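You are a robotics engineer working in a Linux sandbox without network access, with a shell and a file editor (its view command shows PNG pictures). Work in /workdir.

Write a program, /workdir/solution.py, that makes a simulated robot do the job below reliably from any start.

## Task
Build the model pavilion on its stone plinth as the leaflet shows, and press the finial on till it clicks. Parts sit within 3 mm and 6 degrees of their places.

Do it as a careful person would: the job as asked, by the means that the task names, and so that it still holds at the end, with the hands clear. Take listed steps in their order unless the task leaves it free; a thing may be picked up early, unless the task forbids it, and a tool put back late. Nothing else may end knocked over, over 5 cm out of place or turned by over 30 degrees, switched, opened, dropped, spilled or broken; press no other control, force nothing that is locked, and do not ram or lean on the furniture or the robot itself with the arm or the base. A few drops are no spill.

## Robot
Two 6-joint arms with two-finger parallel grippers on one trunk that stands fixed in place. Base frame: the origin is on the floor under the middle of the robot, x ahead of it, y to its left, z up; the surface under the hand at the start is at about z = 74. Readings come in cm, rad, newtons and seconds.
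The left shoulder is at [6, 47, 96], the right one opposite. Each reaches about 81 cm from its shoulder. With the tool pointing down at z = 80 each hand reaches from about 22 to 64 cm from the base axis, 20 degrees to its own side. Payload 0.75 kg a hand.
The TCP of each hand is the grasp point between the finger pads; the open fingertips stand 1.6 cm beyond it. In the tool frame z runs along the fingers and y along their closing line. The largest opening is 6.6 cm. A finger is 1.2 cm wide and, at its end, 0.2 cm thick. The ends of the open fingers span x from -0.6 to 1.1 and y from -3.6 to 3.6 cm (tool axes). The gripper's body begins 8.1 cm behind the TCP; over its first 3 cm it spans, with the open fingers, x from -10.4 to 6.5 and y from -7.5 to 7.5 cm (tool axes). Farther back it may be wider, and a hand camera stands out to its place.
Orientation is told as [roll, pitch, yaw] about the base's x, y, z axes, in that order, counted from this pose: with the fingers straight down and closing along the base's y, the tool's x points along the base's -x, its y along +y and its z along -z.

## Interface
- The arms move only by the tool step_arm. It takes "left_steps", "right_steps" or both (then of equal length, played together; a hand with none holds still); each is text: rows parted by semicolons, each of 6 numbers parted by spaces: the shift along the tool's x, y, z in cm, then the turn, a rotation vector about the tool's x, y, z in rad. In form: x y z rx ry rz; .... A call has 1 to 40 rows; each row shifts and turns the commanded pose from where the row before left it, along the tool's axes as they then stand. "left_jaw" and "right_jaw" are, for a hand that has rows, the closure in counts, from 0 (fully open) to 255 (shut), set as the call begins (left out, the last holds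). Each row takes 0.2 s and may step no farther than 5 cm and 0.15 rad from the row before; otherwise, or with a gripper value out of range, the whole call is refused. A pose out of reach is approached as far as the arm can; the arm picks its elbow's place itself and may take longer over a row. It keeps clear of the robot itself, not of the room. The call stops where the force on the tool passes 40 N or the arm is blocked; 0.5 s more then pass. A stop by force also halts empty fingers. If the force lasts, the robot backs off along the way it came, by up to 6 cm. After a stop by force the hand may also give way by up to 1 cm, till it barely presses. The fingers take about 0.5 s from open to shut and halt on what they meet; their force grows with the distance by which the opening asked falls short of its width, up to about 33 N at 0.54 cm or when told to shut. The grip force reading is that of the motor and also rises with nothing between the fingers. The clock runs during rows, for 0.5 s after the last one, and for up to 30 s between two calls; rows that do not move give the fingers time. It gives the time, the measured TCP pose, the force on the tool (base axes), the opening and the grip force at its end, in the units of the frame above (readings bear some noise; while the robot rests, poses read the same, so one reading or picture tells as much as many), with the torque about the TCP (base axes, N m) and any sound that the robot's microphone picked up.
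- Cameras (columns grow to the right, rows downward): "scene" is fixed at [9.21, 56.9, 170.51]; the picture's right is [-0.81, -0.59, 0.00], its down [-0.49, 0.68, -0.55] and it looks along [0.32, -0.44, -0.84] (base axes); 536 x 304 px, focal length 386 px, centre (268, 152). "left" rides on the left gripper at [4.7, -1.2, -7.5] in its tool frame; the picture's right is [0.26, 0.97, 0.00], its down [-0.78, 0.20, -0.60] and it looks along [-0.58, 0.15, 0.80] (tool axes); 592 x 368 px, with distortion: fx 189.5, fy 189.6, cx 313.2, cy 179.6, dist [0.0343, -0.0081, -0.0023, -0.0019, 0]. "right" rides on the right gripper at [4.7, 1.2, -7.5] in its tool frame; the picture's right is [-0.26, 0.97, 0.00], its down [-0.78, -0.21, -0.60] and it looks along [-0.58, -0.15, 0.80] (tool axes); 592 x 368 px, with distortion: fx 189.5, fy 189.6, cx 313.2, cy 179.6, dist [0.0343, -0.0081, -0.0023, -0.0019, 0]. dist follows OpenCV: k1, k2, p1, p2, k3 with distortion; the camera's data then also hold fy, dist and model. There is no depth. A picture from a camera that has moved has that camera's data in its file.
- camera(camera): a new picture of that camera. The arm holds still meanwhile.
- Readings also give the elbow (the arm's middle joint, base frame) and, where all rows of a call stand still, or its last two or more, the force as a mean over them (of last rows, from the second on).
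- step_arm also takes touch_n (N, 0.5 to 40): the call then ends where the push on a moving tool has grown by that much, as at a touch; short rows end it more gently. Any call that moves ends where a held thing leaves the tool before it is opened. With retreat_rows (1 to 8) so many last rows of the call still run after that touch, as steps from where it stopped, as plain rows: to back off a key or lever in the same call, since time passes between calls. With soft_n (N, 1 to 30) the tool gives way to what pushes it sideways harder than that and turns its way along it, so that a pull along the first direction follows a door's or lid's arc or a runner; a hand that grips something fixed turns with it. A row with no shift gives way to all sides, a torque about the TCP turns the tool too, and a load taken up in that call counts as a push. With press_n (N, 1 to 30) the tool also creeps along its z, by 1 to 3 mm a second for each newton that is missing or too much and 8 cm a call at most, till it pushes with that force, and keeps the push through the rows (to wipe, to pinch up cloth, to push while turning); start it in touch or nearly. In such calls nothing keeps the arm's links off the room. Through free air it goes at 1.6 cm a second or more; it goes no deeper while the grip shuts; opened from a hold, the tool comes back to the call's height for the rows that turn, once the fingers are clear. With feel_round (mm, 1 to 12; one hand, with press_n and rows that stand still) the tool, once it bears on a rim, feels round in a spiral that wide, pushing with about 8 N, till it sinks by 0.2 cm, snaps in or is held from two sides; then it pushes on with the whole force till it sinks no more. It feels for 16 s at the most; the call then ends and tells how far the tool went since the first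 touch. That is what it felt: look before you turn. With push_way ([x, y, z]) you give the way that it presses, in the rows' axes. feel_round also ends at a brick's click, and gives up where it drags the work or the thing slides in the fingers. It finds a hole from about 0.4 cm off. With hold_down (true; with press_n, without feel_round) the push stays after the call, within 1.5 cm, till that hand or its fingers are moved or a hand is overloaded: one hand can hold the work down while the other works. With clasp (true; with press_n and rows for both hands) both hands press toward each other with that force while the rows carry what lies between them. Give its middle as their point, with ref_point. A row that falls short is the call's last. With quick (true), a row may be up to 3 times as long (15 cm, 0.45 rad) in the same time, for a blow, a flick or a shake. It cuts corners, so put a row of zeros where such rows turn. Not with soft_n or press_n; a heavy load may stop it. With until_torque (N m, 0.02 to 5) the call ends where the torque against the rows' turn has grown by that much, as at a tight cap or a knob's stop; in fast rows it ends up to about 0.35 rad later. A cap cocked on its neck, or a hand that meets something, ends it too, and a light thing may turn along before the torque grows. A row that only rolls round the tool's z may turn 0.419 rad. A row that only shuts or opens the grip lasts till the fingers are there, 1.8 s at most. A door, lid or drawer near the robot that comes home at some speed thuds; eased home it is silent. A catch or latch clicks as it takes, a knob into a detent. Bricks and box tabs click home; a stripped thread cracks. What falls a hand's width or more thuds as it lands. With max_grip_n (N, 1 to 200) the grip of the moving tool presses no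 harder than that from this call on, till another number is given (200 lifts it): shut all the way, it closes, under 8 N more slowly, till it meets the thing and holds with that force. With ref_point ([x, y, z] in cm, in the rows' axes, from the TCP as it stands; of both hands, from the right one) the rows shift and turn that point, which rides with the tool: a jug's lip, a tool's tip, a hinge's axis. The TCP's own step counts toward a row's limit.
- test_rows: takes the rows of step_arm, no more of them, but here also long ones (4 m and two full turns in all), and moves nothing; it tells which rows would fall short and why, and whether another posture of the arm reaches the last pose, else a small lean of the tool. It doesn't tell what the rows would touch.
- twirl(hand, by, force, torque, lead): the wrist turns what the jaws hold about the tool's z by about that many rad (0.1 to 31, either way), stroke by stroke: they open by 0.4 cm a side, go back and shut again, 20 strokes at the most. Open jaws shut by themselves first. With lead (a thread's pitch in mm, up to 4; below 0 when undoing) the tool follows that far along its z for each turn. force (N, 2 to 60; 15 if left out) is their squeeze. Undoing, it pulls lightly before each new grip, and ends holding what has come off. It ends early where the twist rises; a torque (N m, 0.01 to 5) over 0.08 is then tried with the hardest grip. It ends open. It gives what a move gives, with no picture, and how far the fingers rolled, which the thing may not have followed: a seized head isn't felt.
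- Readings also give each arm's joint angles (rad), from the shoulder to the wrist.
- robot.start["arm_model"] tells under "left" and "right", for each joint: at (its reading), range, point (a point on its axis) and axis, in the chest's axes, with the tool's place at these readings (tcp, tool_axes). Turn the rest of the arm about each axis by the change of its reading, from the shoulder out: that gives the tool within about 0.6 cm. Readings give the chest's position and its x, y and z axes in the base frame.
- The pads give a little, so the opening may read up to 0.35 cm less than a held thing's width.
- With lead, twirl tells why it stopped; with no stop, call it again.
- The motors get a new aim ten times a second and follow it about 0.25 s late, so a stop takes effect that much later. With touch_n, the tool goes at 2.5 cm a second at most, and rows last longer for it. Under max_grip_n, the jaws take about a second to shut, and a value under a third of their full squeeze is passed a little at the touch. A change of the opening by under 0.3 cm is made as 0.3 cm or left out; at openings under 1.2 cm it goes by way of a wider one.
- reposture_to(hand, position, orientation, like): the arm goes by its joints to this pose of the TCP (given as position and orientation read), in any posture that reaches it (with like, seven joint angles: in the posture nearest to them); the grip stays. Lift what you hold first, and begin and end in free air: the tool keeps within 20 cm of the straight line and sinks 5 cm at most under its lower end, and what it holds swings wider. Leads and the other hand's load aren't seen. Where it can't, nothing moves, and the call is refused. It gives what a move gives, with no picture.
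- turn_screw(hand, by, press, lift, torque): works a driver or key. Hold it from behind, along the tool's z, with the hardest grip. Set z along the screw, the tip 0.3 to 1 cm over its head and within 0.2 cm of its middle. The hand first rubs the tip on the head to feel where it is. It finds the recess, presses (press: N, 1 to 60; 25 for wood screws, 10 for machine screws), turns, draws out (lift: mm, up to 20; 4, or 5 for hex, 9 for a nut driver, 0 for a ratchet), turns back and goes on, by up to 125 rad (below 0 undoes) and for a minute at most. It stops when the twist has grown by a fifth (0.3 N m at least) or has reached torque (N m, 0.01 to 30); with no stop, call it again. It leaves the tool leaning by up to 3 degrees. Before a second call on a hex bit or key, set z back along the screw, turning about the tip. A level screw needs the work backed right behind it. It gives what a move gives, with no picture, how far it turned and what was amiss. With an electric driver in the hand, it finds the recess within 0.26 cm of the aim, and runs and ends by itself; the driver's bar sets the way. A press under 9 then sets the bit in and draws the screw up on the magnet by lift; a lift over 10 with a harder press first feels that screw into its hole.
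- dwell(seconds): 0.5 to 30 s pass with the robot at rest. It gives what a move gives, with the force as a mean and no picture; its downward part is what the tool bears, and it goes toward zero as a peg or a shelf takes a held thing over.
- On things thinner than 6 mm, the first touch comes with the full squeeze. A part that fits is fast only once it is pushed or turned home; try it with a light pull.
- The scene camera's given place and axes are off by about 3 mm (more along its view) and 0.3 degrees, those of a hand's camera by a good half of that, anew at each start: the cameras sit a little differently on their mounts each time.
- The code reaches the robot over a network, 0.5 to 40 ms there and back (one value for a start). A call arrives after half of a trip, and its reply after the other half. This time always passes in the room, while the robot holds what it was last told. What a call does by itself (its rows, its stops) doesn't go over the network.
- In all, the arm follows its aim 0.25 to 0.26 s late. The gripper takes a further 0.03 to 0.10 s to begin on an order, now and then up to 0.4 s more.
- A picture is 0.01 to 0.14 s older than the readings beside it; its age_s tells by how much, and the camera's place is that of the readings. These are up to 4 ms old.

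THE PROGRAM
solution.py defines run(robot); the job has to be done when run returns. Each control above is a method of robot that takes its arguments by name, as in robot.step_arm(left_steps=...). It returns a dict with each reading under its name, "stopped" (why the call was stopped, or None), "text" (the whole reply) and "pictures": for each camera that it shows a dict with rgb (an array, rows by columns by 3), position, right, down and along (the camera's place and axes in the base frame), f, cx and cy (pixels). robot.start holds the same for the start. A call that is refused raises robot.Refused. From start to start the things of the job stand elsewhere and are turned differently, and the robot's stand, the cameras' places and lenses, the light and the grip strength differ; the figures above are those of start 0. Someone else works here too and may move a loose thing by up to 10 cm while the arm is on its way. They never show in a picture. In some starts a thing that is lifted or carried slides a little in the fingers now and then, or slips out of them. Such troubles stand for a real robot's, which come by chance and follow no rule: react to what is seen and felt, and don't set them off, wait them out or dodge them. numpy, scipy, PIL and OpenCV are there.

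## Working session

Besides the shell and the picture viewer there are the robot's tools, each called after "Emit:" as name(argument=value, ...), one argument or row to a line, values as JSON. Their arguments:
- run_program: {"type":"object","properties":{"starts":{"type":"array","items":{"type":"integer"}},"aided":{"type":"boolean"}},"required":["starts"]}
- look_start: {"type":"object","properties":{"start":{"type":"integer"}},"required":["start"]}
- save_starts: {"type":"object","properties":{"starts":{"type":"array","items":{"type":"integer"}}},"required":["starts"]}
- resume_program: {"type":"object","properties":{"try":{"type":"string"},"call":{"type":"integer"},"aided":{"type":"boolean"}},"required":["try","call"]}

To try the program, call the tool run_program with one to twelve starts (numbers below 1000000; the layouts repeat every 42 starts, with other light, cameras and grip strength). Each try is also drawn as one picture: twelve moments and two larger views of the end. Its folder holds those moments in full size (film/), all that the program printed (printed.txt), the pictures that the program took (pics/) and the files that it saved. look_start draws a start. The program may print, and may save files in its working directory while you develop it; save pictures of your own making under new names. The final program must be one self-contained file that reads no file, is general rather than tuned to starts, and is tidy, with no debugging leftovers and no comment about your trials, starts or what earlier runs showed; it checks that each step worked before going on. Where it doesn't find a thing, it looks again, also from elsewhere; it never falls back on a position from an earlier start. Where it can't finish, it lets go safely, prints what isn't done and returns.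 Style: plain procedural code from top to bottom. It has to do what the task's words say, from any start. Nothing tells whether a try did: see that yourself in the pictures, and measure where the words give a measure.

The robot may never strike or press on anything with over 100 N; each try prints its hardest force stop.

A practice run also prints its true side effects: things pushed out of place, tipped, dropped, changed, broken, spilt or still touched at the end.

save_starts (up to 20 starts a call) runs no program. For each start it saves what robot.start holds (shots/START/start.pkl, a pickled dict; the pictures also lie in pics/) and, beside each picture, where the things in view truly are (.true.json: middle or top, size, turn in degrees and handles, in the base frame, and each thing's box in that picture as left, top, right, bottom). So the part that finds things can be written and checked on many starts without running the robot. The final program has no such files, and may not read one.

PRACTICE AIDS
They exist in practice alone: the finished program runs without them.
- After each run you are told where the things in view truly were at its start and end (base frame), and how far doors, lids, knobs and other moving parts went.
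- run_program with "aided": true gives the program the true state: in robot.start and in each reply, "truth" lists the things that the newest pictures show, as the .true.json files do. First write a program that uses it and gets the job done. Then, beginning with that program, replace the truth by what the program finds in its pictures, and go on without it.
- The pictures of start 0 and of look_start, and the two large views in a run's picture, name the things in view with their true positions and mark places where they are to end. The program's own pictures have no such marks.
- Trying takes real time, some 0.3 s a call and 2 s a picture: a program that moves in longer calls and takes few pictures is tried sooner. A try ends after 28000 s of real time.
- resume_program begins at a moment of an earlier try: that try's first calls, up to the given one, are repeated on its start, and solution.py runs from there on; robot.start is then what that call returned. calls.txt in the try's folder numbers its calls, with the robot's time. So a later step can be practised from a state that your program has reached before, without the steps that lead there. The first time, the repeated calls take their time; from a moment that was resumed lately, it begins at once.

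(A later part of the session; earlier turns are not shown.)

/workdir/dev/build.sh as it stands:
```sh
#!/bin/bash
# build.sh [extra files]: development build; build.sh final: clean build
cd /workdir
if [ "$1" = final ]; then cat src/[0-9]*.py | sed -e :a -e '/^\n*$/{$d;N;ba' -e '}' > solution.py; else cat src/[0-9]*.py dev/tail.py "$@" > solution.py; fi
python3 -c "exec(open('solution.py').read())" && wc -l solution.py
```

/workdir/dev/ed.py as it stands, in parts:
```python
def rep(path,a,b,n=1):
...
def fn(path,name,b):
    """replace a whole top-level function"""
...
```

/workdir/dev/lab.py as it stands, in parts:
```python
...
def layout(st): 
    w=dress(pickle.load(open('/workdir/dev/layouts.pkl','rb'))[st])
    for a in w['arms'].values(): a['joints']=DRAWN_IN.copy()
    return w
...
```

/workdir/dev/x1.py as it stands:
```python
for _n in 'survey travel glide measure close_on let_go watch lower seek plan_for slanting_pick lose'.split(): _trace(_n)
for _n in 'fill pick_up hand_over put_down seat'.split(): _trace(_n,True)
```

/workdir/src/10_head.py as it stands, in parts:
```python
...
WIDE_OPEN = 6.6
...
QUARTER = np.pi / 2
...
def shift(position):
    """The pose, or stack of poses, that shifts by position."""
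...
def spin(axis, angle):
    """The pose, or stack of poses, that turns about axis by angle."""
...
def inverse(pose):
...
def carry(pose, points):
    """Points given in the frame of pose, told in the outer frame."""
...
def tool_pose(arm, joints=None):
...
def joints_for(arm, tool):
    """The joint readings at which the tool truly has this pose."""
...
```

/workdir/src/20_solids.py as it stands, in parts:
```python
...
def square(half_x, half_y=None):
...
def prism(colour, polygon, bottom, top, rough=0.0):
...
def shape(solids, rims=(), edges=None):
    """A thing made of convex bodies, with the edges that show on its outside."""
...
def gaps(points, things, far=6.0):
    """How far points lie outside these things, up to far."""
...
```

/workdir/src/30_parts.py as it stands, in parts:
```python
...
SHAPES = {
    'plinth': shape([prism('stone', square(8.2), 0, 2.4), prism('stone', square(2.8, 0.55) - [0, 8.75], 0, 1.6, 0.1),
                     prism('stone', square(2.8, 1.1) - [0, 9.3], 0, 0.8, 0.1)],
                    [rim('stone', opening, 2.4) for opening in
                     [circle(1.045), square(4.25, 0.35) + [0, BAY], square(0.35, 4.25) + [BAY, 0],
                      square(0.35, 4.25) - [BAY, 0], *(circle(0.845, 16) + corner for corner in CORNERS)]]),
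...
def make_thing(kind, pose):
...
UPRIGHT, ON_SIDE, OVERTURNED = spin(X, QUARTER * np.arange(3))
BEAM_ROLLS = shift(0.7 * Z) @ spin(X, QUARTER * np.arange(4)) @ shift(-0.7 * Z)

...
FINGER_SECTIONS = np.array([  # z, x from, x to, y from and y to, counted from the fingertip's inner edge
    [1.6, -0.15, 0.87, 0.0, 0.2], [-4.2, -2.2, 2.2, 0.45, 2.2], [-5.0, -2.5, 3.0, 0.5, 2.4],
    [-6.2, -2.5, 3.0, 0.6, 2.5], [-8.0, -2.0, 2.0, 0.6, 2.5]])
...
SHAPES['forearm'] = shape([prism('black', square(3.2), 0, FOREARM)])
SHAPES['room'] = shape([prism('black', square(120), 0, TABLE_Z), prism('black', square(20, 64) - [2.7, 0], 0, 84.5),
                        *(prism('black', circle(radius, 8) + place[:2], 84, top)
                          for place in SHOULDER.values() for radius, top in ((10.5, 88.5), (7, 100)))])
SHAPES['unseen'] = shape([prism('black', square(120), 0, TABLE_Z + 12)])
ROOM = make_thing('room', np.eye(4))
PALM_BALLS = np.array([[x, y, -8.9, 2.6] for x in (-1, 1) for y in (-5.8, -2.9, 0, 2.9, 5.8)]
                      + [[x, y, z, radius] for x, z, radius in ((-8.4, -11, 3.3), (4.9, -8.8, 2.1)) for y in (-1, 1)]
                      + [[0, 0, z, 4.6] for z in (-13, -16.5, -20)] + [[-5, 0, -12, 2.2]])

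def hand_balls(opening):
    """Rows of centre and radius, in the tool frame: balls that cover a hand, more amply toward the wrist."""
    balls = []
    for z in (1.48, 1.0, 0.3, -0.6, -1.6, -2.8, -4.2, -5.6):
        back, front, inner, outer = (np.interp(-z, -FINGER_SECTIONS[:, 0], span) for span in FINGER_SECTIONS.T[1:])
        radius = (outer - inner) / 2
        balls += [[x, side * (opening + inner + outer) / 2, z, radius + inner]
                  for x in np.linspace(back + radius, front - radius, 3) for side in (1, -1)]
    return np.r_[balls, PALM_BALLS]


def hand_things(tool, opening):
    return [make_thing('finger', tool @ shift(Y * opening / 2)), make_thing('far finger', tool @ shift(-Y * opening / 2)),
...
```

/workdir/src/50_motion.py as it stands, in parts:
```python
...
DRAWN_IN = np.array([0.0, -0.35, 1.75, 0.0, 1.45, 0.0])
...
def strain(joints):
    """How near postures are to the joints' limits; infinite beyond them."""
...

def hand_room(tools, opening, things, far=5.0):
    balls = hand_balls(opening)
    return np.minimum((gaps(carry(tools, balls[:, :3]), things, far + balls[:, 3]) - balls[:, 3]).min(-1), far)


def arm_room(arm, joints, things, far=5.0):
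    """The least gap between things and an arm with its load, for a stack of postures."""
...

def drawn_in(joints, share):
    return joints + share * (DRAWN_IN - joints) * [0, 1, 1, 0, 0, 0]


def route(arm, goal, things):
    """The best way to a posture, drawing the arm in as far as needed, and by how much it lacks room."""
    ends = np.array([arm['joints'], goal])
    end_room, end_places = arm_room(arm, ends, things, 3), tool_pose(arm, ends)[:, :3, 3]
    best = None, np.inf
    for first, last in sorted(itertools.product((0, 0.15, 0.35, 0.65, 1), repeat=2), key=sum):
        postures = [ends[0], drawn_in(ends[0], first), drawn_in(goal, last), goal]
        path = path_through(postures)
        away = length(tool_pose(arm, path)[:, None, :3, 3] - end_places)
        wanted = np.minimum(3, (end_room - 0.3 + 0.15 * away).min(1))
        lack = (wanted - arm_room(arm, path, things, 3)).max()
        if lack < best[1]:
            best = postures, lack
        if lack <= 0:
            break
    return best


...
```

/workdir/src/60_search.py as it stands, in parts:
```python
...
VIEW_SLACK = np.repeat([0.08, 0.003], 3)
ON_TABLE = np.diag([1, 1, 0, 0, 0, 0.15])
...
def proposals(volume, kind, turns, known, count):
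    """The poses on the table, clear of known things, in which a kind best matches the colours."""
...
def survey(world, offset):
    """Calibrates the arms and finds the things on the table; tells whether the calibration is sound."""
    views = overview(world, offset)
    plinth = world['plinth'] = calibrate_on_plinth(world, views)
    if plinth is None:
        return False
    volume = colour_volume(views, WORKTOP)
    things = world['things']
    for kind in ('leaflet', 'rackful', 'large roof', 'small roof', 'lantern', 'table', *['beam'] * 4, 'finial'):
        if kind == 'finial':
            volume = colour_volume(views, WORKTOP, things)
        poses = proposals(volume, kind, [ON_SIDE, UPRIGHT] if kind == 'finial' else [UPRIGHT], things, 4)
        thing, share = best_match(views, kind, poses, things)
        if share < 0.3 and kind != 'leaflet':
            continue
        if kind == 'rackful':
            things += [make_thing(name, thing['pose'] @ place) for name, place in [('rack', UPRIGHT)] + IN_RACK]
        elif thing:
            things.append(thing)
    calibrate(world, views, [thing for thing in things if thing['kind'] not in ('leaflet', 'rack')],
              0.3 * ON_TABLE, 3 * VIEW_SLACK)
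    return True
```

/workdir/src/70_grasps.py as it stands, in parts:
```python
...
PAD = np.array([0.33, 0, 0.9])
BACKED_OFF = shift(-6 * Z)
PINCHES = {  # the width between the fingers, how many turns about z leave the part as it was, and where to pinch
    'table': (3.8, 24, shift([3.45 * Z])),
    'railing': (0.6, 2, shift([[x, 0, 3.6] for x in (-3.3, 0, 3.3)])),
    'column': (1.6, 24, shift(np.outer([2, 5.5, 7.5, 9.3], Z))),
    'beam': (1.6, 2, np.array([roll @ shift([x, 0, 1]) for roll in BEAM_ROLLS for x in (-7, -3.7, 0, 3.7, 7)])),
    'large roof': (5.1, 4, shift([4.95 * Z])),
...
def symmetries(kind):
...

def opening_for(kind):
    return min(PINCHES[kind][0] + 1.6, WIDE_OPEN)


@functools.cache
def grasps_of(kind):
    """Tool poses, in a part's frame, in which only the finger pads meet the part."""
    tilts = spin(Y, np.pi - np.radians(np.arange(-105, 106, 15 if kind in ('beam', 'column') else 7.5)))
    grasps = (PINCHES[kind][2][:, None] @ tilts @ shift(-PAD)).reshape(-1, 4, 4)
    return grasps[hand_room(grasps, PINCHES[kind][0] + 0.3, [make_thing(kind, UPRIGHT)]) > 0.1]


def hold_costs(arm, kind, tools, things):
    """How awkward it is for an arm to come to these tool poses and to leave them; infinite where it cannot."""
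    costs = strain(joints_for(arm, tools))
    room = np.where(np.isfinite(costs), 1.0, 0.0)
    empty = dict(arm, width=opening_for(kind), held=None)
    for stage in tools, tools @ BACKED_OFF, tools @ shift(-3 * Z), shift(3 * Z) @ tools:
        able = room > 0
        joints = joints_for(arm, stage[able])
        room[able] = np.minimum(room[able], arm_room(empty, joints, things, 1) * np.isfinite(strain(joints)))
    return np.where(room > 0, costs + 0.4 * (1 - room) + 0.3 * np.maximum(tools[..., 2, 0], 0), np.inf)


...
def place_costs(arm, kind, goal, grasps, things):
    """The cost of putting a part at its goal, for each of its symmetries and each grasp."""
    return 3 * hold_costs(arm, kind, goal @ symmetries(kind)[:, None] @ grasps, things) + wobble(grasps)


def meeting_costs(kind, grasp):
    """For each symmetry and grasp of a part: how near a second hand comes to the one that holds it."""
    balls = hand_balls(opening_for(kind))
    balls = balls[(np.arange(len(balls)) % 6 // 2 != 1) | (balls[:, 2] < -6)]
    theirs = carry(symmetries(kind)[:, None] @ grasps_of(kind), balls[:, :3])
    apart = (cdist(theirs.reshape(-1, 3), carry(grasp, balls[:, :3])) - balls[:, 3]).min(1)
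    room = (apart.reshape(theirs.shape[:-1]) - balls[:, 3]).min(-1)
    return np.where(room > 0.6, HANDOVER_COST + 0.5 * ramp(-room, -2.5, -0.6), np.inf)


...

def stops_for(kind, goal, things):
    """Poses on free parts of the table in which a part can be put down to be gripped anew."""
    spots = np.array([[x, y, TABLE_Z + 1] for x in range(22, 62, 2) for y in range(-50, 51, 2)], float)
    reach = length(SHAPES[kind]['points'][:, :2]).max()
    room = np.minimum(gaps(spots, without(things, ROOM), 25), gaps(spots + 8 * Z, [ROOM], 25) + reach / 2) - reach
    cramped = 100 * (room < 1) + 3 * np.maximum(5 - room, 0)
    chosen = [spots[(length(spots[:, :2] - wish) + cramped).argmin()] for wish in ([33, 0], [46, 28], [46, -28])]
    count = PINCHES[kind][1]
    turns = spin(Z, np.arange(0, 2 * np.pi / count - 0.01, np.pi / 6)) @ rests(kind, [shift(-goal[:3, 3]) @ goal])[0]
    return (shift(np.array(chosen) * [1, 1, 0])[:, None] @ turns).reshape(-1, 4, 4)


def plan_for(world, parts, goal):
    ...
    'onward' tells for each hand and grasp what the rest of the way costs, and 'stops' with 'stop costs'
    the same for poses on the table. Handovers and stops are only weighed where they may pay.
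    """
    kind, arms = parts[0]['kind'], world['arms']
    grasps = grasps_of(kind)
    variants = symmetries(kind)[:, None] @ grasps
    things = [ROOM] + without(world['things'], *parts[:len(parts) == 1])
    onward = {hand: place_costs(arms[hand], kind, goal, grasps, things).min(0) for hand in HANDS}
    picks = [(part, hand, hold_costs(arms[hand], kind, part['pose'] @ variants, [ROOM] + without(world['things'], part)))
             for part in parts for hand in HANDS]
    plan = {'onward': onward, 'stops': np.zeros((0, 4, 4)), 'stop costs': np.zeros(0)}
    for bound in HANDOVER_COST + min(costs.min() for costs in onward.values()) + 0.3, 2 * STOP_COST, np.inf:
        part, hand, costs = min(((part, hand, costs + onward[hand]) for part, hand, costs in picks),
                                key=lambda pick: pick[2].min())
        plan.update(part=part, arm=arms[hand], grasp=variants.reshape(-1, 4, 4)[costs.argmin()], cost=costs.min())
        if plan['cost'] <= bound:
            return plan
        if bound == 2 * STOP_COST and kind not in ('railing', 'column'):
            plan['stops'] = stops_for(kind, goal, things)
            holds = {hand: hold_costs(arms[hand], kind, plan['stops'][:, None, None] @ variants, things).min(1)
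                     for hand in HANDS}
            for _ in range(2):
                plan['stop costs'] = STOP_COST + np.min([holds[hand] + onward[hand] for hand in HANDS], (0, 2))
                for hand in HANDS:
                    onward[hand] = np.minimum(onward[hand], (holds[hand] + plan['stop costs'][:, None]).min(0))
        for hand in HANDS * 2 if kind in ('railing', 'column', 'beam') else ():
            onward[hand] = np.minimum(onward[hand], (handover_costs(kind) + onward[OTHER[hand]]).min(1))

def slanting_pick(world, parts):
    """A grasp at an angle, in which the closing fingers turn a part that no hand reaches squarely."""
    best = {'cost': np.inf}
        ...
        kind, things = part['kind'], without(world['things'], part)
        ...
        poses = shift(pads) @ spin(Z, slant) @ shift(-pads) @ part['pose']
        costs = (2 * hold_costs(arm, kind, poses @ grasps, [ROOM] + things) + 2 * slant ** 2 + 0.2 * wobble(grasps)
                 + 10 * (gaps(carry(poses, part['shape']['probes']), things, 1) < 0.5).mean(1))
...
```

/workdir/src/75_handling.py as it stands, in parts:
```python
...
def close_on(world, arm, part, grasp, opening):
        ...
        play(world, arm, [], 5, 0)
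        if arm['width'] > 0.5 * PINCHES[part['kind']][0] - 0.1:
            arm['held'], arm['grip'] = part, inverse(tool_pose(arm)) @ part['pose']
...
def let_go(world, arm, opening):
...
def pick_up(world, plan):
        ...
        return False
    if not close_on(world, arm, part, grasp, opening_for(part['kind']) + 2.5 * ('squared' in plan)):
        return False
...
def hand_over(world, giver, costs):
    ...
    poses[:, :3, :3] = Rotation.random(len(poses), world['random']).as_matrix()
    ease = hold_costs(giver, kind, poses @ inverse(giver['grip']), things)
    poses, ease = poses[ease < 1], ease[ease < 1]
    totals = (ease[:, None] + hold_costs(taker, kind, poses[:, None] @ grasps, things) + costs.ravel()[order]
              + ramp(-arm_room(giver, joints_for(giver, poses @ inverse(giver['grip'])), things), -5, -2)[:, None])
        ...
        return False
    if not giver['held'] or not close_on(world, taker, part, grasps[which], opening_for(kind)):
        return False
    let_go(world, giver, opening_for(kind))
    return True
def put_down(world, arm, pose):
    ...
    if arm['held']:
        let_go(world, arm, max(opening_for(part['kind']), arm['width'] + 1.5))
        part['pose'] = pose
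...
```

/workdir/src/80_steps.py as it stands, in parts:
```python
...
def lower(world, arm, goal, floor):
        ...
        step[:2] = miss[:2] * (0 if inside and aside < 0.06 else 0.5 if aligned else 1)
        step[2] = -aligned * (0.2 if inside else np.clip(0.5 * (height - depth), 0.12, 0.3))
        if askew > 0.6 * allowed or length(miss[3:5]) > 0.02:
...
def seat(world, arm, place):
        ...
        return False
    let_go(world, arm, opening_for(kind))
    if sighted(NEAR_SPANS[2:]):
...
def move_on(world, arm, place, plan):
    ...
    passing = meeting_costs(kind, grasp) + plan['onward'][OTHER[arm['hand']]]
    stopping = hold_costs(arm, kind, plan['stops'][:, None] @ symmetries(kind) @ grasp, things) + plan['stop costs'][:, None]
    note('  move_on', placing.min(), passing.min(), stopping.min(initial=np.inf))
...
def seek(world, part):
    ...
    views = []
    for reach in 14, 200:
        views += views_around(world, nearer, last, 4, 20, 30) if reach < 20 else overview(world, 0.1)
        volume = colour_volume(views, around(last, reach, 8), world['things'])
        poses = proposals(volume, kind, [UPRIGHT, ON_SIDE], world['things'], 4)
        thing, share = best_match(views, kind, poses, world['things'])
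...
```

View /workdir/pics/a.png

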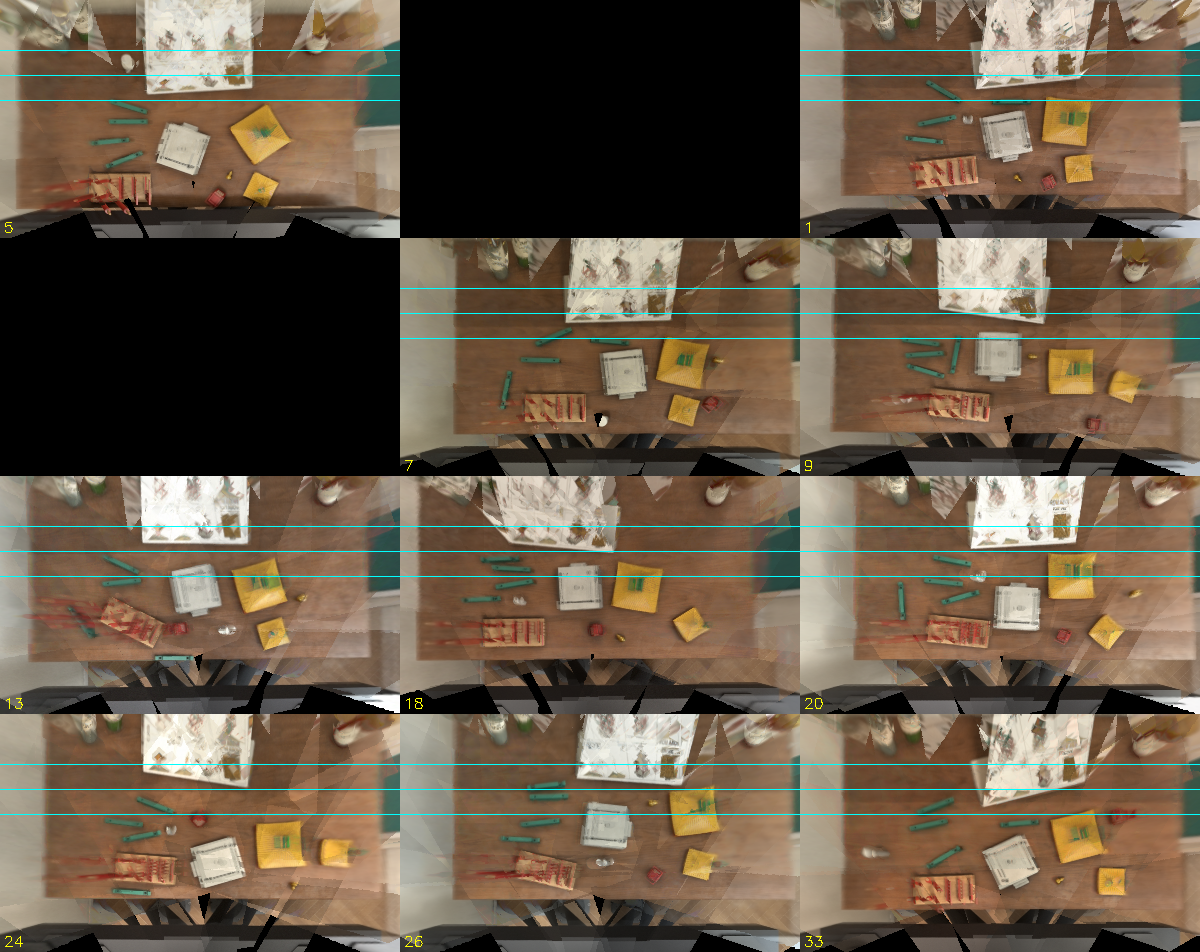

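```bash
cd /workdir/dev && cat > t.py <<'E'
from ed import *
rep(30,"""prism('black', square(20, 64) - [2.7, 0], 0, 84.5),
""","""prism('black', square(20, 64) - [2.7, 0], 0, 84.5),
                        prism('black', square(20, 80) + [99, 0], 0, 90),
""")
rep(30,"""BEAM_ROLLS = shift""","""RESTING = {kind: spin(X, np.radians(tilts)) for kind, tilts in {
    'table': (0, 70, 180), 'railing': (0, 90), 'column': (0, 90), 'beam': (0, 90), 'large roof': (0,),
    'lantern': (0, 90), 'small roof': (0,), 'finial': (0, 90), 'rackful': (0,), 'leaflet': (0,)}.items()}
BEAM_ROLLS = shift""")
fn(30,'hand_balls','''
def hand_balls(opening):
    """Rows of centre and radius, in the tool frame: balls that cover a hand, more amply toward the wrist."""
    balls = []
    for z in (1.48, 1.0, 0.3, -0.6, -1.6, -2.8, -4.2, -5.6):
        back, front, inner, outer = (np.interp(-z, -FINGER_SECTIONS[:, 0], span) for span in FINGER_SECTIONS.T[1:])
        radius = (outer - inner) / 2
        balls += [[x, side * (inner + outer) / 2, z, radius + inner, side / 2]
                  for x in np.linspace(back + radius, front - radius, 3) for side in (1, -1)]
    balls = np.r_[balls, np.pad(PALM_BALLS, ((0, 0), (0, 1)))]
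    return balls[:, :3] + np.multiply.outer(opening, np.outer(balls[:, 4], Y)), balls[:, 3]
''')
fn(50,'hand_room','''
def hand_room(tools, opening, things, far=5.0):
    centres, radii = hand_balls(opening)
    return np.minimum((gaps(carry(tools, centres), things, far + radii) - radii).min(-1), far)
''')
rep(30,"Rows of centre and radius, in the tool frame: balls","Centres, in the tool frame, and radii of balls")
rep(70,"""    balls = hand_balls(opening_for(kind))
    balls = balls[(np.arange(len(balls)) % 6 // 2 != 1) | (balls[:, 2] < -6)]
    theirs = carry(symmetries(kind)[:, None] @ grasps_of(kind), balls[:, :3])
    apart = (cdist(theirs.reshape(-1, 3), carry(grasp, balls[:, :3])) - balls[:, 3]).min(1)
    room = (apart.reshape(theirs.shape[:-1]) - balls[:, 3]).min(-1)
""","""    own, radii = hand_balls(opening_for(kind, grasp))
    theirs = carry(symmetries(kind)[:, None] @ grasps_of(kind), hand_balls(opening_for(kind, grasps_of(kind)))[0])
    room = np.array([(cdist(each.reshape(-1, 3), carry(grasp, own)) - radii).min(1) for each in theirs])
    room = (room.reshape(theirs.shape[:-1]) - radii).min(-1)
""")
fn(70,'opening_for','''
def width_in(kind, grasps):
    \"\"\"How wide a part is between the fingers in these grasps.\"\"\"
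    return np.where(np.abs(grasps[..., 2, 1]) > 0.7, SHAPES[kind]['points'][:, 2].max(), PINCHES[kind][0])


def opening_for(kind, grasps):
    return np.minimum(width_in(kind, grasps) + 1.6, WIDE_OPEN)
''')
fn(70,'grasps_of','''
def grasps_of(kind):
    \"\"\"Tool poses, in a part's frame, in which only the finger pads meet the part.\"\"\"
    most = 150 if kind in ('table', 'lantern') else 105
    tilts = spin(Y, np.pi - np.radians(np.arange(-most, most + 1, 15 if kind in ('beam', 'column') else 7.5)))
    grasps = (PINCHES[kind][2][:, None] @ tilts @ shift(-PAD)).reshape(-1, 4, 4)
    return grasps[hand_room(grasps, width_in(kind, grasps) + 0.3, [make_thing(kind, UPRIGHT)]) > 0.1]
''')
rep(70,"""    'railing': (0.6, 2, shift([[x, 0, 3.6] for x in (-3.3, 0, 3.3)])),""",
"""    'railing': (0.6, 2, np.r_[shift([[x, 0, 3.6] for x in (-3.3, 0, 3.3)]),
                              shift([[x, -0.55, 2.1] for x in (-2.5, 2.5)]) @ ON_SIDE]),""")
fn(70,'hold_costs','''
def hold_costs(arm, kind, poses, grasps, things):
    \"\"\"How awkward it is to take or leave a part in these poses with these grasps; infinite where an arm cannot.\"\"\"
    tools = poses @ grasps
    costs = strain(joints_for(arm, tools))
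    room = np.where(np.isfinite(costs), 1.0, 0.0)
    openings = np.broadcast_to(opening_for(kind, grasps), room.shape)
    for stage in tools, tools @ BACKED_OFF, tools @ shift(-3 * Z), shift(3 * Z) @ tools:
        able = room > 0
        joints, empty = joints_for(arm, stage[able]), dict(arm, width=openings[able], held=None)
        room[able] = np.minimum(room[able], arm_room(empty, joints, things, 1) * np.isfinite(strain(joints)))
    return np.where(room > 0, costs + 0.4 * (1 - room) + 0.3 * np.maximum(tools[..., 2, 0], 0), np.inf)
''')
rep(70,"goal @ symmetries(kind)[:, None] @ grasps, things)","goal @ symmetries(kind)[:, None], grasps, things)")
rep(70,"part['pose'] @ variants, [ROOM]","part['pose'], variants, [ROOM]")
rep(70,"plan['stops'][:, None, None] @ variants, things)","plan['stops'][:, None, None], variants, things)")
rep(70,"poses @ grasps, [ROOM] + things)","poses, grasps, [ROOM] + things)")
rep(70,"def stops_for(kind, goal, things):","def stops_for(world, kind, goal, things):")
rep(70,"stops_for(kind, goal, things)","stops_for(world, kind, goal, things)")
rep(70,"""    cramped = 100""","""    room = np.minimum(room, spots[:, 0] - world['front'] - reach / 2 - 3)
    cramped = 100""")
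rep(75,"0.5 * PINCHES[part['kind']][0] - 0.1","0.5 * width_in(part['kind'], grasp) - 0.1")
rep(75,"opening_for(part['kind']) + 2.5","opening_for(part['kind'], grasp) + 2.5")
rep(75,"poses @ inverse(giver['grip']), things)\n    poses","poses, inverse(giver['grip']), things)\n    poses")
rep(75,"poses[:, None] @ grasps, things)","poses[:, None], grasps, things)")
rep(75,"grasps[which], opening_for(kind))","grasps[which], opening_for(kind, grasps[which]))")
rep(75,"let_go(world, giver, opening_for(kind))","let_go(world, giver, giver['width'] + 1.7)")
rep(75,"max(opening_for(part['kind']), arm['width'] + 1.5)","arm['width'] + 1.7")
rep(80,"let_go(world, arm, opening_for(kind))","let_go(world, arm, arm['width'] + 1.7)")
rep(80,"symmetries(kind) @ grasp, things)","symmetries(kind), grasp, things)")
rep(80,"step[2] = -aligned * (","step[2] = aligned * -(")
rep(80,"proposals(volume, kind, [UPRIGHT, ON_SIDE], world['things'], 4)","proposals(volume, kind, RESTING[kind], world['things'], 4)")
rep(80,"for reach in 14, 200","for reach in 24, 200")
rep(80,"if reach < 20 else","if reach < 30 else")
rep(60,"[ON_SIDE, UPRIGHT] if kind == 'finial' else [UPRIGHT]","RESTING[kind][:2 if kind == 'finial' else 1]")
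rep(60,"""              0.3 * ON_TABLE, 3 * VIEW_SLACK)
""","""              0.3 * ON_TABLE, 3 * VIEW_SLACK)
    world['front'] = min(carry(thing['pose'], thing['shape']['points'])[:, 0].min() for thing in things)
""")
fn(50,'drawn_in','''
def retreats(arm, joints):
    \"\"\"Postures ever farther out of the way: first higher up, then drawn in.\"\"\"
    raised = joints_for(arm, shift(np.outer([4, 9, 15], Z)) @ tool_pose(arm, joints))
    drawn = joints + np.outer([0.12, 0.25, 0.4, 0.65, 1], (DRAWN_IN - joints) * [0, 1, 1, 0, 0, 0])
    easy = (strain(raised) < strain(joints) + 1) & (np.abs(raised - joints).max(1) < 1)
    return np.vstack([joints, np.where(easy[:, None], raised, drawn[:3]), drawn[3:]])
''')
rep(50,"""    best = None, np.inf
    for first, last in sorted(itertools.product((0, 0.15, 0.35, 0.65, 1), repeat=2), key=sum):
        postures = [ends[0], drawn_in(ends[0], first), drawn_in(goal, last), goal]
""","""    leaving, arriving, best = retreats(arm, ends[0]), retreats(arm, goal), (None, np.inf)
    for first, last in sorted(itertools.product(range(len(leaving)), repeat=2), key=length):
        postures = [ends[0], leaving[first], arriving[last], goal]
""")
rep(50,"drawing the arm in as far as needed","as far out of the way as needed")
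E
python3 t.py; sed -i "s|    for a in w\['arms'\].values(): a\['joints'\]=DRAWN_IN.copy()|&\n    w['front']=min(carry(t['pose'],t['shape']['points'])[:,0].min() for t in w['things'])|" lab.py; python3 feas.py 14 5 6; ./build.sh dev/x1.py
```

```text
14  l0.3  l0.3  l0.3  l1.2  l0.6  l0.4  l1.9  l0.4  l2.0  l1.2  l0.4  l0.5  r0.2  r0.8  r0.4  r0.6 11s
 5  l0.7  l0.2  l0.2  l0.9  l0.4  l0.3  l0.7  l0.8  l0.4  l0.4  l0.3  l0.4  r0.3  r0.2  r0.4  r0.5 6s
 6  l0.2  l0.4  l0.3  l0.8  l0.4  l0.4  l0.4  l0.6  l0.6  l0.7  l0.3  l0.3  r0.3  r0.6  r0.2  r0.5 7s
1597 solution.py
```

```bash
cd /workdir/dev && cat > t.py <<'E'
from ed import *
rep(70,"""shift([[x, -0.55, 2.1] for x in (-2.5, 2.5)]) @ ON_SIDE]),""","""[shift([x, -0.55 * side, 2.1]) @ spin(X, side * QUARTER)
                               for x in (-2.5, 2.5) for side in (1, -1)]]),""")
E
python3 t.py; ./build.sh dev/x1.py
```

```text
1598 solution.py
```

Emit:
run_program(
  starts=[14,5,6],
  aided=true,
)

```text
start 14: the program ran to its end; ended at 374 s after 257 calls; force stops 0; side effects: none; picture: runs/022_start14/film.png
truly, at the start (base frame, cm): stone plinth middle [39.3, -9.1, 75.2], turned 55.0 degrees; pavilion column middle [32.5, 28.8, 80.2], turned -86.0 degrees; pavilion column middle [32.9, 23.2, 80.2], turned -86.0 degrees; pavilion column middle [26.9, 28.4, 80.2], turned -86.0 degrees; pavilion column middle [27.3, 22.8, 80.2], turned -86.0 degrees; pavilion railing middle [30.5, 17.8, 77.1], turned 4.0 degrees; pavilion railing middle [30.8, 13.3, 77.1], turned 4.0 degrees; pavilion railing middle [31.2, 8.8, 77.1], turned 4.0 degrees; model table middle [61.7, 19.3, 75.9], turned 143.0 degrees; pavilion beam middle [36.2, 38.4, 74.7], turned -43.0 degrees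; pavilion beam middle [39.9, 13.7, 74.7], turned -96.0 degrees; pavilion beam middle [46.4, 22.1, 74.7], turned -108.0 degrees; pavilion beam middle [55.6, 19.7, 74.7], turned -84.0 degrees; large pavilion roof middle [44.9, -33.4, 76.6], turned -88.0 degrees; pavilion lantern middle [22.8, -44.3, 75.9], turned 4.0 degrees; small pavilion roof middle [24.5, -34.1, 76.7], turned -79.0 degrees
truly, at the end (base frame, cm): stone plinth middle [39.3, -9.1, 75.2], turned 55.0 degrees; pavilion column middle [32.5, 28.9, 80.2], turned -86.0 degrees; pavilion column middle [32.9, 23.3, 80.2], turned -86.0 degrees; pavilion column middle [26.9, 28.5, 80.2], turned -86.0 degrees; pavilion column middle [27.3, 22.9, 80.2], turned -86.0 degrees; pavilion railing middle [30.5, 17.9, 77.1], turned 4.0 degrees; pavilion railing middle [30.8, 13.4, 77.1], turned 4.0 degrees; pavilion railing middle [41.6, -4.0, 78.1], turned -35.0 degrees; model table middle [38.4, -8.5, 77.5], turned 35.0 degrees; pavilion beam middle [36.2, 38.4, 74.7], turned -43.0 degrees; pavilion beam middle [39.9, 13.7, 74.7], turned -96.0 degrees; pavilion beam middle [46.4, 22.1, 74.7], turned -108.0 degrees; pavilion beam middle [55.6, 19.7, 74.7], turned -84.0 degrees; large pavilion roof middle [44.9, -33.4, 76.6], turned -88.0 degrees; pavilion lantern middle [22.8, -44.3, 75.9], turned 4.0 degrees; small pavilion roof middle [24.5, -34.1, 76.7], turned -79.0 degrees
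RuntimeError() (1473, 'fill')
calls 257 pictures 49 cpu 57 real 432

start 5: the program ran to its end; ended at 1208 s after 1101 calls; force stops 0; side effects: pv beam is still touched; picture: runs/022_start5/film.png
truly, at the start (base frame, cm): 
truly, at the end (base frame, cm): 
RuntimeError() (1473, 'fill')
calls 1101 pictures 145 cpu 105 real 1674

start 6: the program ran to its end; ended at 326 s after 239 calls; force stops 0; side effects: none; picture: runs/022_start6/film.png
truly, at the start (base frame, cm): 
truly, at the end (base frame, cm): 
RuntimeError() (1473, 'fill')
calls 239 pictures 38 cpu 47 real 388
```

```bash
cd /workdir; python3 dev/n.py 22 5 66 2000 'fill|seat|seek|lose|hand_over|put_down|measure|lower\[' | cut -c1-130
```

```text
70 measure[69] -> [0.82] 0.1s
74 close_on[70] left table@[72.7 28.9 74. ] 5.40 -> True 0.0s
83 measure[81] -> [0.6 0.94] 0.3s
90 lower[84] left 1.45 -> 1.30 0.0s
92 measure[90] -> [0.52 0.92] 0.2s
115 lower[92] left -1 -> 0.24 0.1s
117 measure[115] -> [0.58 0.92] 0.2s
122 measure[120] -> [0.5 0.91] 0.2s
122  seated table [ -0.69 -0.06 -1.87 -16.31 13.76 0.06]
122 seat[76] left -> True 2.6s
122 fill[67] table -> True 3.5s
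127 measure[126] -> [0.49] 0.1s
130 close_on[127] left railing@[25.3 22. 75. ] 2.20 -> True 0.0s
139 measure[137] -> [0.64 0.87] 0.2s
171 lower[140] left 1.25 -> 1.12 0.1s
173 measure[171] -> [0.6 0.85] 0.2s
228 lower[173] left -1 -> 0.06 0.3s
230 measure[228] -> [0.77 0.84] 0.3s
235 measure[233] -> [0.81 0.88] 0.2s
235  seated railing [ -0.69 -0.54 -0.00 -25.07 6.77 -4.77]
235 seat[132] left -> True 3.0s
235 fill[122] railing -> True 4.0s
240 measure[239] -> [0.5] 0.1s
243 close_on[240] left railing@[25.2 26.8 75. ] 2.20 -> True 0.0s
252 measure[250] -> [0.63 0.82] 0.2s
259 lower[253] left 1.25 -> 0.90 0.0s
261 measure[259] -> [0.58 0.74] 0.2s
297 lower[261] left -1 -> 0.01 0.2s
299 measure[297] -> [0.51 0.65] 0.2s
304 measure[302] -> [0.82 0.81] 0.2s
304  seated railing [-0.33 -0.11 -0.07 6.43 7.89 1.68]
304 seat[245] left -> True 2.7s
304 fill[235] railing -> True 3.8s
309 measure[308] -> [0.95] 0.1s
313 close_on[309] left railing@[25.4 31.3 75. ] 2.20 -> True 0.0s
322 measure[320] -> [0.66 0.86] 0.2s
329 lower[323] left 1.25 -> 1.22 0.0s
331 measure[329] -> [0.46 0.82] 0.2s
367 lower[331] left -1 -> 0.05 0.2s
369 measure[367] -> [0.68 0.85] 0.2s
374 measure[372] -> [0.78 0.93] 0.2s
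374  seated railing [ 0.01 -1.10 -0.10 -5.58 -7.03 -0.61]
374 seat[315] left -> True 3.0s
374 fill[304] railing -> True 4.0s
379 measure[378] -> [0.61] 0.1s
382 close_on[379] left column@[28.6 42. 74.5] 3.20 -> True 0.0s
391 measure[389] -> [0.64 0.81] 0.3s
417 lower[392] left 1.65 -> 1.30 0.1s
419 measure[417] -> [0.48 0.76] 0.2s
454 lower[419] left -1 -> -0.21 0.2s
456 measure[454] -> [0.47 0.81] 0.2s
462 measure[460] -> [0.82 0.77] 0.2s
462  seated column [ 0.20 0.13 2.63 -6.63 -14.40 -0.05]
462 seat[384] left -> True 3.2s
462 fill[374] column -> True 5.4s
467 measure[466] -> [0.55] 0.1s
470 close_on[467] left column@[27.8 36. 74.5] 3.20 -> True 0.0s
480 measure[478] -> [0.7 0.7] 0.3s
490 lower[482] left 1.65 -> 1.21 0.0s
492 measure[490] -> [0.66 0.69] 0.2s
523 lower[492] left -1 -> -0.24 0.2s
525 measure[523] -> [0.56 0.66] 0.2s
530 measure[528] -> [0.67 0.67] 0.2s
530  seated column [-0.78 2.01 0.96 3.73 5.72 -0.01]
530 seat[472] left -> True 2.8s
530 fill[462] column -> True 4.7s
535 measure[534] -> [0.93] 0.1s
538 close_on[535] left column@[22.6 36.6 74.5] 3.20 -> True 0.0s
547 measure[545] -> [0.7 0.79] 0.3s
552 lower[548] left 1.65 -> 1.57 0.0s
554 measure[552] -> [0.7 0.77] 0.2s
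599 lower[554] left -1 -> -0.13 0.2s
601 measure[599] -> [0.47 0.8 ] 0.2s
606 measure[604] -> [0.9 0.79] 0.2s
606  seated column [-0.36 0.38 2.10 -5.62 -0.16 0.00]
606 seat[540] left -> True 3.7s
606 fill[530] column -> True 5.5s
611 measure[610] -> [0.67] 0.1s
614 close_on[611] left column@[22.8 42.2 74.5] 3.20 -> True 0.0s
623 measure[621] -> [0.44 0.5 ] 0.3s
638 lower[624] left 1.65 -> 1.64 0.1s
640 measure[638] -> [0.43 0.55] 0.2s
686 lower[640] left -1 -> 1.14 0.3s
688 measure[686] -> [0.39 0.55] 0.2s
691 measure[689] -> [0.57 0.55] 0.3s
711 lower[692] left 1.65 -> 1.07 0.1s
713 measure[711] -> [0.42 0.54] 0.2s
755 lower[713] left -1 -> -0.29 0.2s
757 measure[755] -> [0.37 0.52] 0.2s
762 measure[760] -> [0.73 0.59] 0.2s
762  seated column [-0.57 -0.14 2.30 7.12 -9.61 -0.00]
762 seat[616] left -> True 4.1s
762 fill[606] column -> True 5.5s
767 measure[766] -> [0.] 0.1s
767 lose[767] beam@[43.5 36.1 74. ] -> None 0.0s
780 seek[767] beam@[43.5 36.1 74. ] -> True 2.7s
783 measure[782] -> [0.97] 0.1s
786 close_on[783] left beam@[36.4 30.4 74. ] 3.20 -> True 0.0s
795 measure[793] -> [0.77 0.77 0.63 0.82] 0.4s
801 lower[797] left 1.75 -> 0.90 0.0s
803 measure[801] -> [0.81 0.79 0.85 0.87] 0.3s
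833 lower[803] left -1 -> -0.06 0.2s
835 measure[833] -> [0.71 0.77 0.7 0.65] 0.4s
841 measure[839] -> [0.8 0.77 0.77 0.73] 0.4s
841  seated beam [-0.64 0.69 0.19 3.85 5.55 -6.44]
841 seat[788] left -> True 3.7s
841 fill[762] beam -> True 8.3s
846 measure[845] -> [0.72] 0.1s
849 close_on[846] left beam@[44.1 42.6 74.8] 3.00 -> True 0.0s
857 measure[855] -> [0.45] 0.2s
860 close_on[857] right beam@[25.8 1.9 94.7] 3.20 -> True 0.0s
863 hand_over[851] left -> True 6.3s
872 measure[870] -> [0.43 0.74 0.71 0.65] 0.5s
879 lower[873] right 1.75 -> 1.45 0.0s
881 measure[879] -> [0.59 0.74 0.82 0.68] 0.3s
912 lower[881] right -1 -> 1.44 0.2s
914 measure[912] -> [0.58 0.73 0.84 0.63] 0.3s
918 measure[916] -> [0.6 0.76 0.72 0.66] 0.4s
927 lower[921] right 1.75 -> 2.79 0.0s
929 measure[927] -> [0.59 0.75 0.8 0.66] 0.3s
934 lower[929] right -1 -> 3.21 0.0s
936 measure[934] -> [0.6 0.74 0.8 0.71] 0.3s
939 measure[937] -> [0.63 0.75 0.83 0.72] 0.4s
943 lower[940] right 1.75 -> 1.67 0.0s
945 measure[943] -> [0.57 0.71 0.7 0.62] 0.3s
961 lower[945] right -1 -> 1.44 0.1s
963 measure[961] -> [0.58 0.73 0.82 0.65] 0.3s
967 measure[965] -> [0.57 0.74 0.74 0.68] 0.4s
980 lower[970] right 1.75 -> 1.95 0.1s
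982 measure[980] -> [0.56 0.71 0.68 0.64] 0.3s
1058 lower[982] right -1 -> 1.46 0.4s
1060 measure[1058] -> [0.59 0.73 0.81 0.61] 0.4s
1064 measure[1062] -> [0.55 0.76 0.8 0.6 ] 0.4s
1069 lower[1065] right 1.75 -> 1.53 0.0s
1071 measure[1069] -> [0.56 0.75 0.78 0.63] 0.3s
1097 lower[1071] right -1 -> 1.48 0.1s
1099 measure[1097] -> [0.57 0.74 0.81 0.62] 0.3s
1101 seat[863] right -> False 8.4s
1101 fill:1473 < g:1582 < build:1514 < run:1523 < run:1592 RuntimeError()
```

```bash
cd /workdir && for s in 14 6; do python3 dev/n.py 22 $s 66 2000 'fill|seat|seek|lose|hand_over|put_down|measure|lower\[' | cut -c1-130; echo; done
```

```text
70 measure[69] -> [0.91] 0.1s
75 close_on[70] left table@[61.3 19.5 74. ] 5.40 -> True 0.0s
77 STOP stopped in row 5 (left hand): the held thing left the tool; the commanded pose is now the measured one []
77 lose[77] table@[61.1 19.7 74.1] -> None 0.0s
90 seek[77] table@[61.1 19.7 74.1] -> True 3.1s
94 measure[93] -> [0.9] 0.1s
97 close_on[94] left table@[61. 19.8 74. ] 5.40 -> True 0.0s
106 measure[104] -> [0.73 0.95] 0.3s
112 lower[108] left 1.45 -> 1.87 0.0s
114 measure[112] -> [0.49 0.94] 0.2s
118 lower[114] left -1 -> 1.93 0.0s
120 measure[118] -> [0.46 0.94] 0.2s
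123 measure[121] -> [0.73 0.94] 0.3s
133 lower[125] left 1.45 -> 0.79 0.0s
135 measure[133] -> [0.52 0.89] 0.2s
162 lower[135] left -1 -> 0.21 0.1s
164 measure[162] -> [0.59 0.88] 0.2s
170 measure[168] -> [0.69 0.87] 0.2s
170  seated table [-0.42 -0.12 -2.15 -5.87 13.06 0.05]
170 seat[99] left -> True 4.6s
170 fill[67] table -> True 10.0s
175 measure[174] -> [0.8] 0.1s
179 close_on[175] left railing@[30.8 8.9 75. ] 2.20 -> True 0.0s
188 measure[186] -> [0.7 0.84] 0.3s
197 lower[190] left 1.25 -> 1.15 0.0s
199 measure[197] -> [0.57 0.82] 0.2s
249 lower[199] left -1 -> 0.36 0.3s
251 measure[249] -> [0.68 0.8 ] 0.2s
257 measure[255] -> [0.8 0.83] 0.3s
257  seated railing [-2.66 1.68 -4.00 49.90 84.38 5.39]
257 seat[181] left -> False 3.2s
257 fill:1473 < g:1582 < build:1514 < run:1523 < run:1592 RuntimeError()

70 measure[69] -> [1.] 0.1s
79 close_on[70] left table@[50.3 13.1 74. ] 5.40 -> True 0.1s
88 measure[86] -> [0.8 0.94] 0.3s
95 lower[89] left 1.45 -> 1.41 0.0s
97 measure[95] -> [0.74 0.93] 0.2s
128 lower[97] left -1 -> 0.18 0.2s
130 measure[128] -> [0.87 0.88] 0.2s
135 measure[133] -> [0.89 0.91] 0.2s
135  seated table [ -0.07 -0.07 -1.95 -21.14 1.62 0.08]
135 seat[81] left -> True 2.9s
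135 fill[67] table -> True 4.1s
140 measure[139] -> [0.55] 0.1s
143 close_on[140] left railing@[28.2 22.5 75. ] 2.20 -> True 0.0s
152 measure[150] -> [0.69 0.76] 0.3s
185 lower[153] left 1.25 -> 0.81 0.2s
187 measure[185] -> [0.73 0.68] 0.2s
232 lower[187] left -1 -> 0.37 0.2s
234 measure[232] -> [0.52 0.68] 0.2s
239 measure[237] -> [0.75 0.76] 0.2s
239  seated railing [ -1.33 -2.02 -4.40 -63.17 52.22 -19.36]
239 seat[145] left -> False 2.9s
239 fill:1473 < g:1582 < build:1514 < run:1523 < run:1592 RuntimeError()
```

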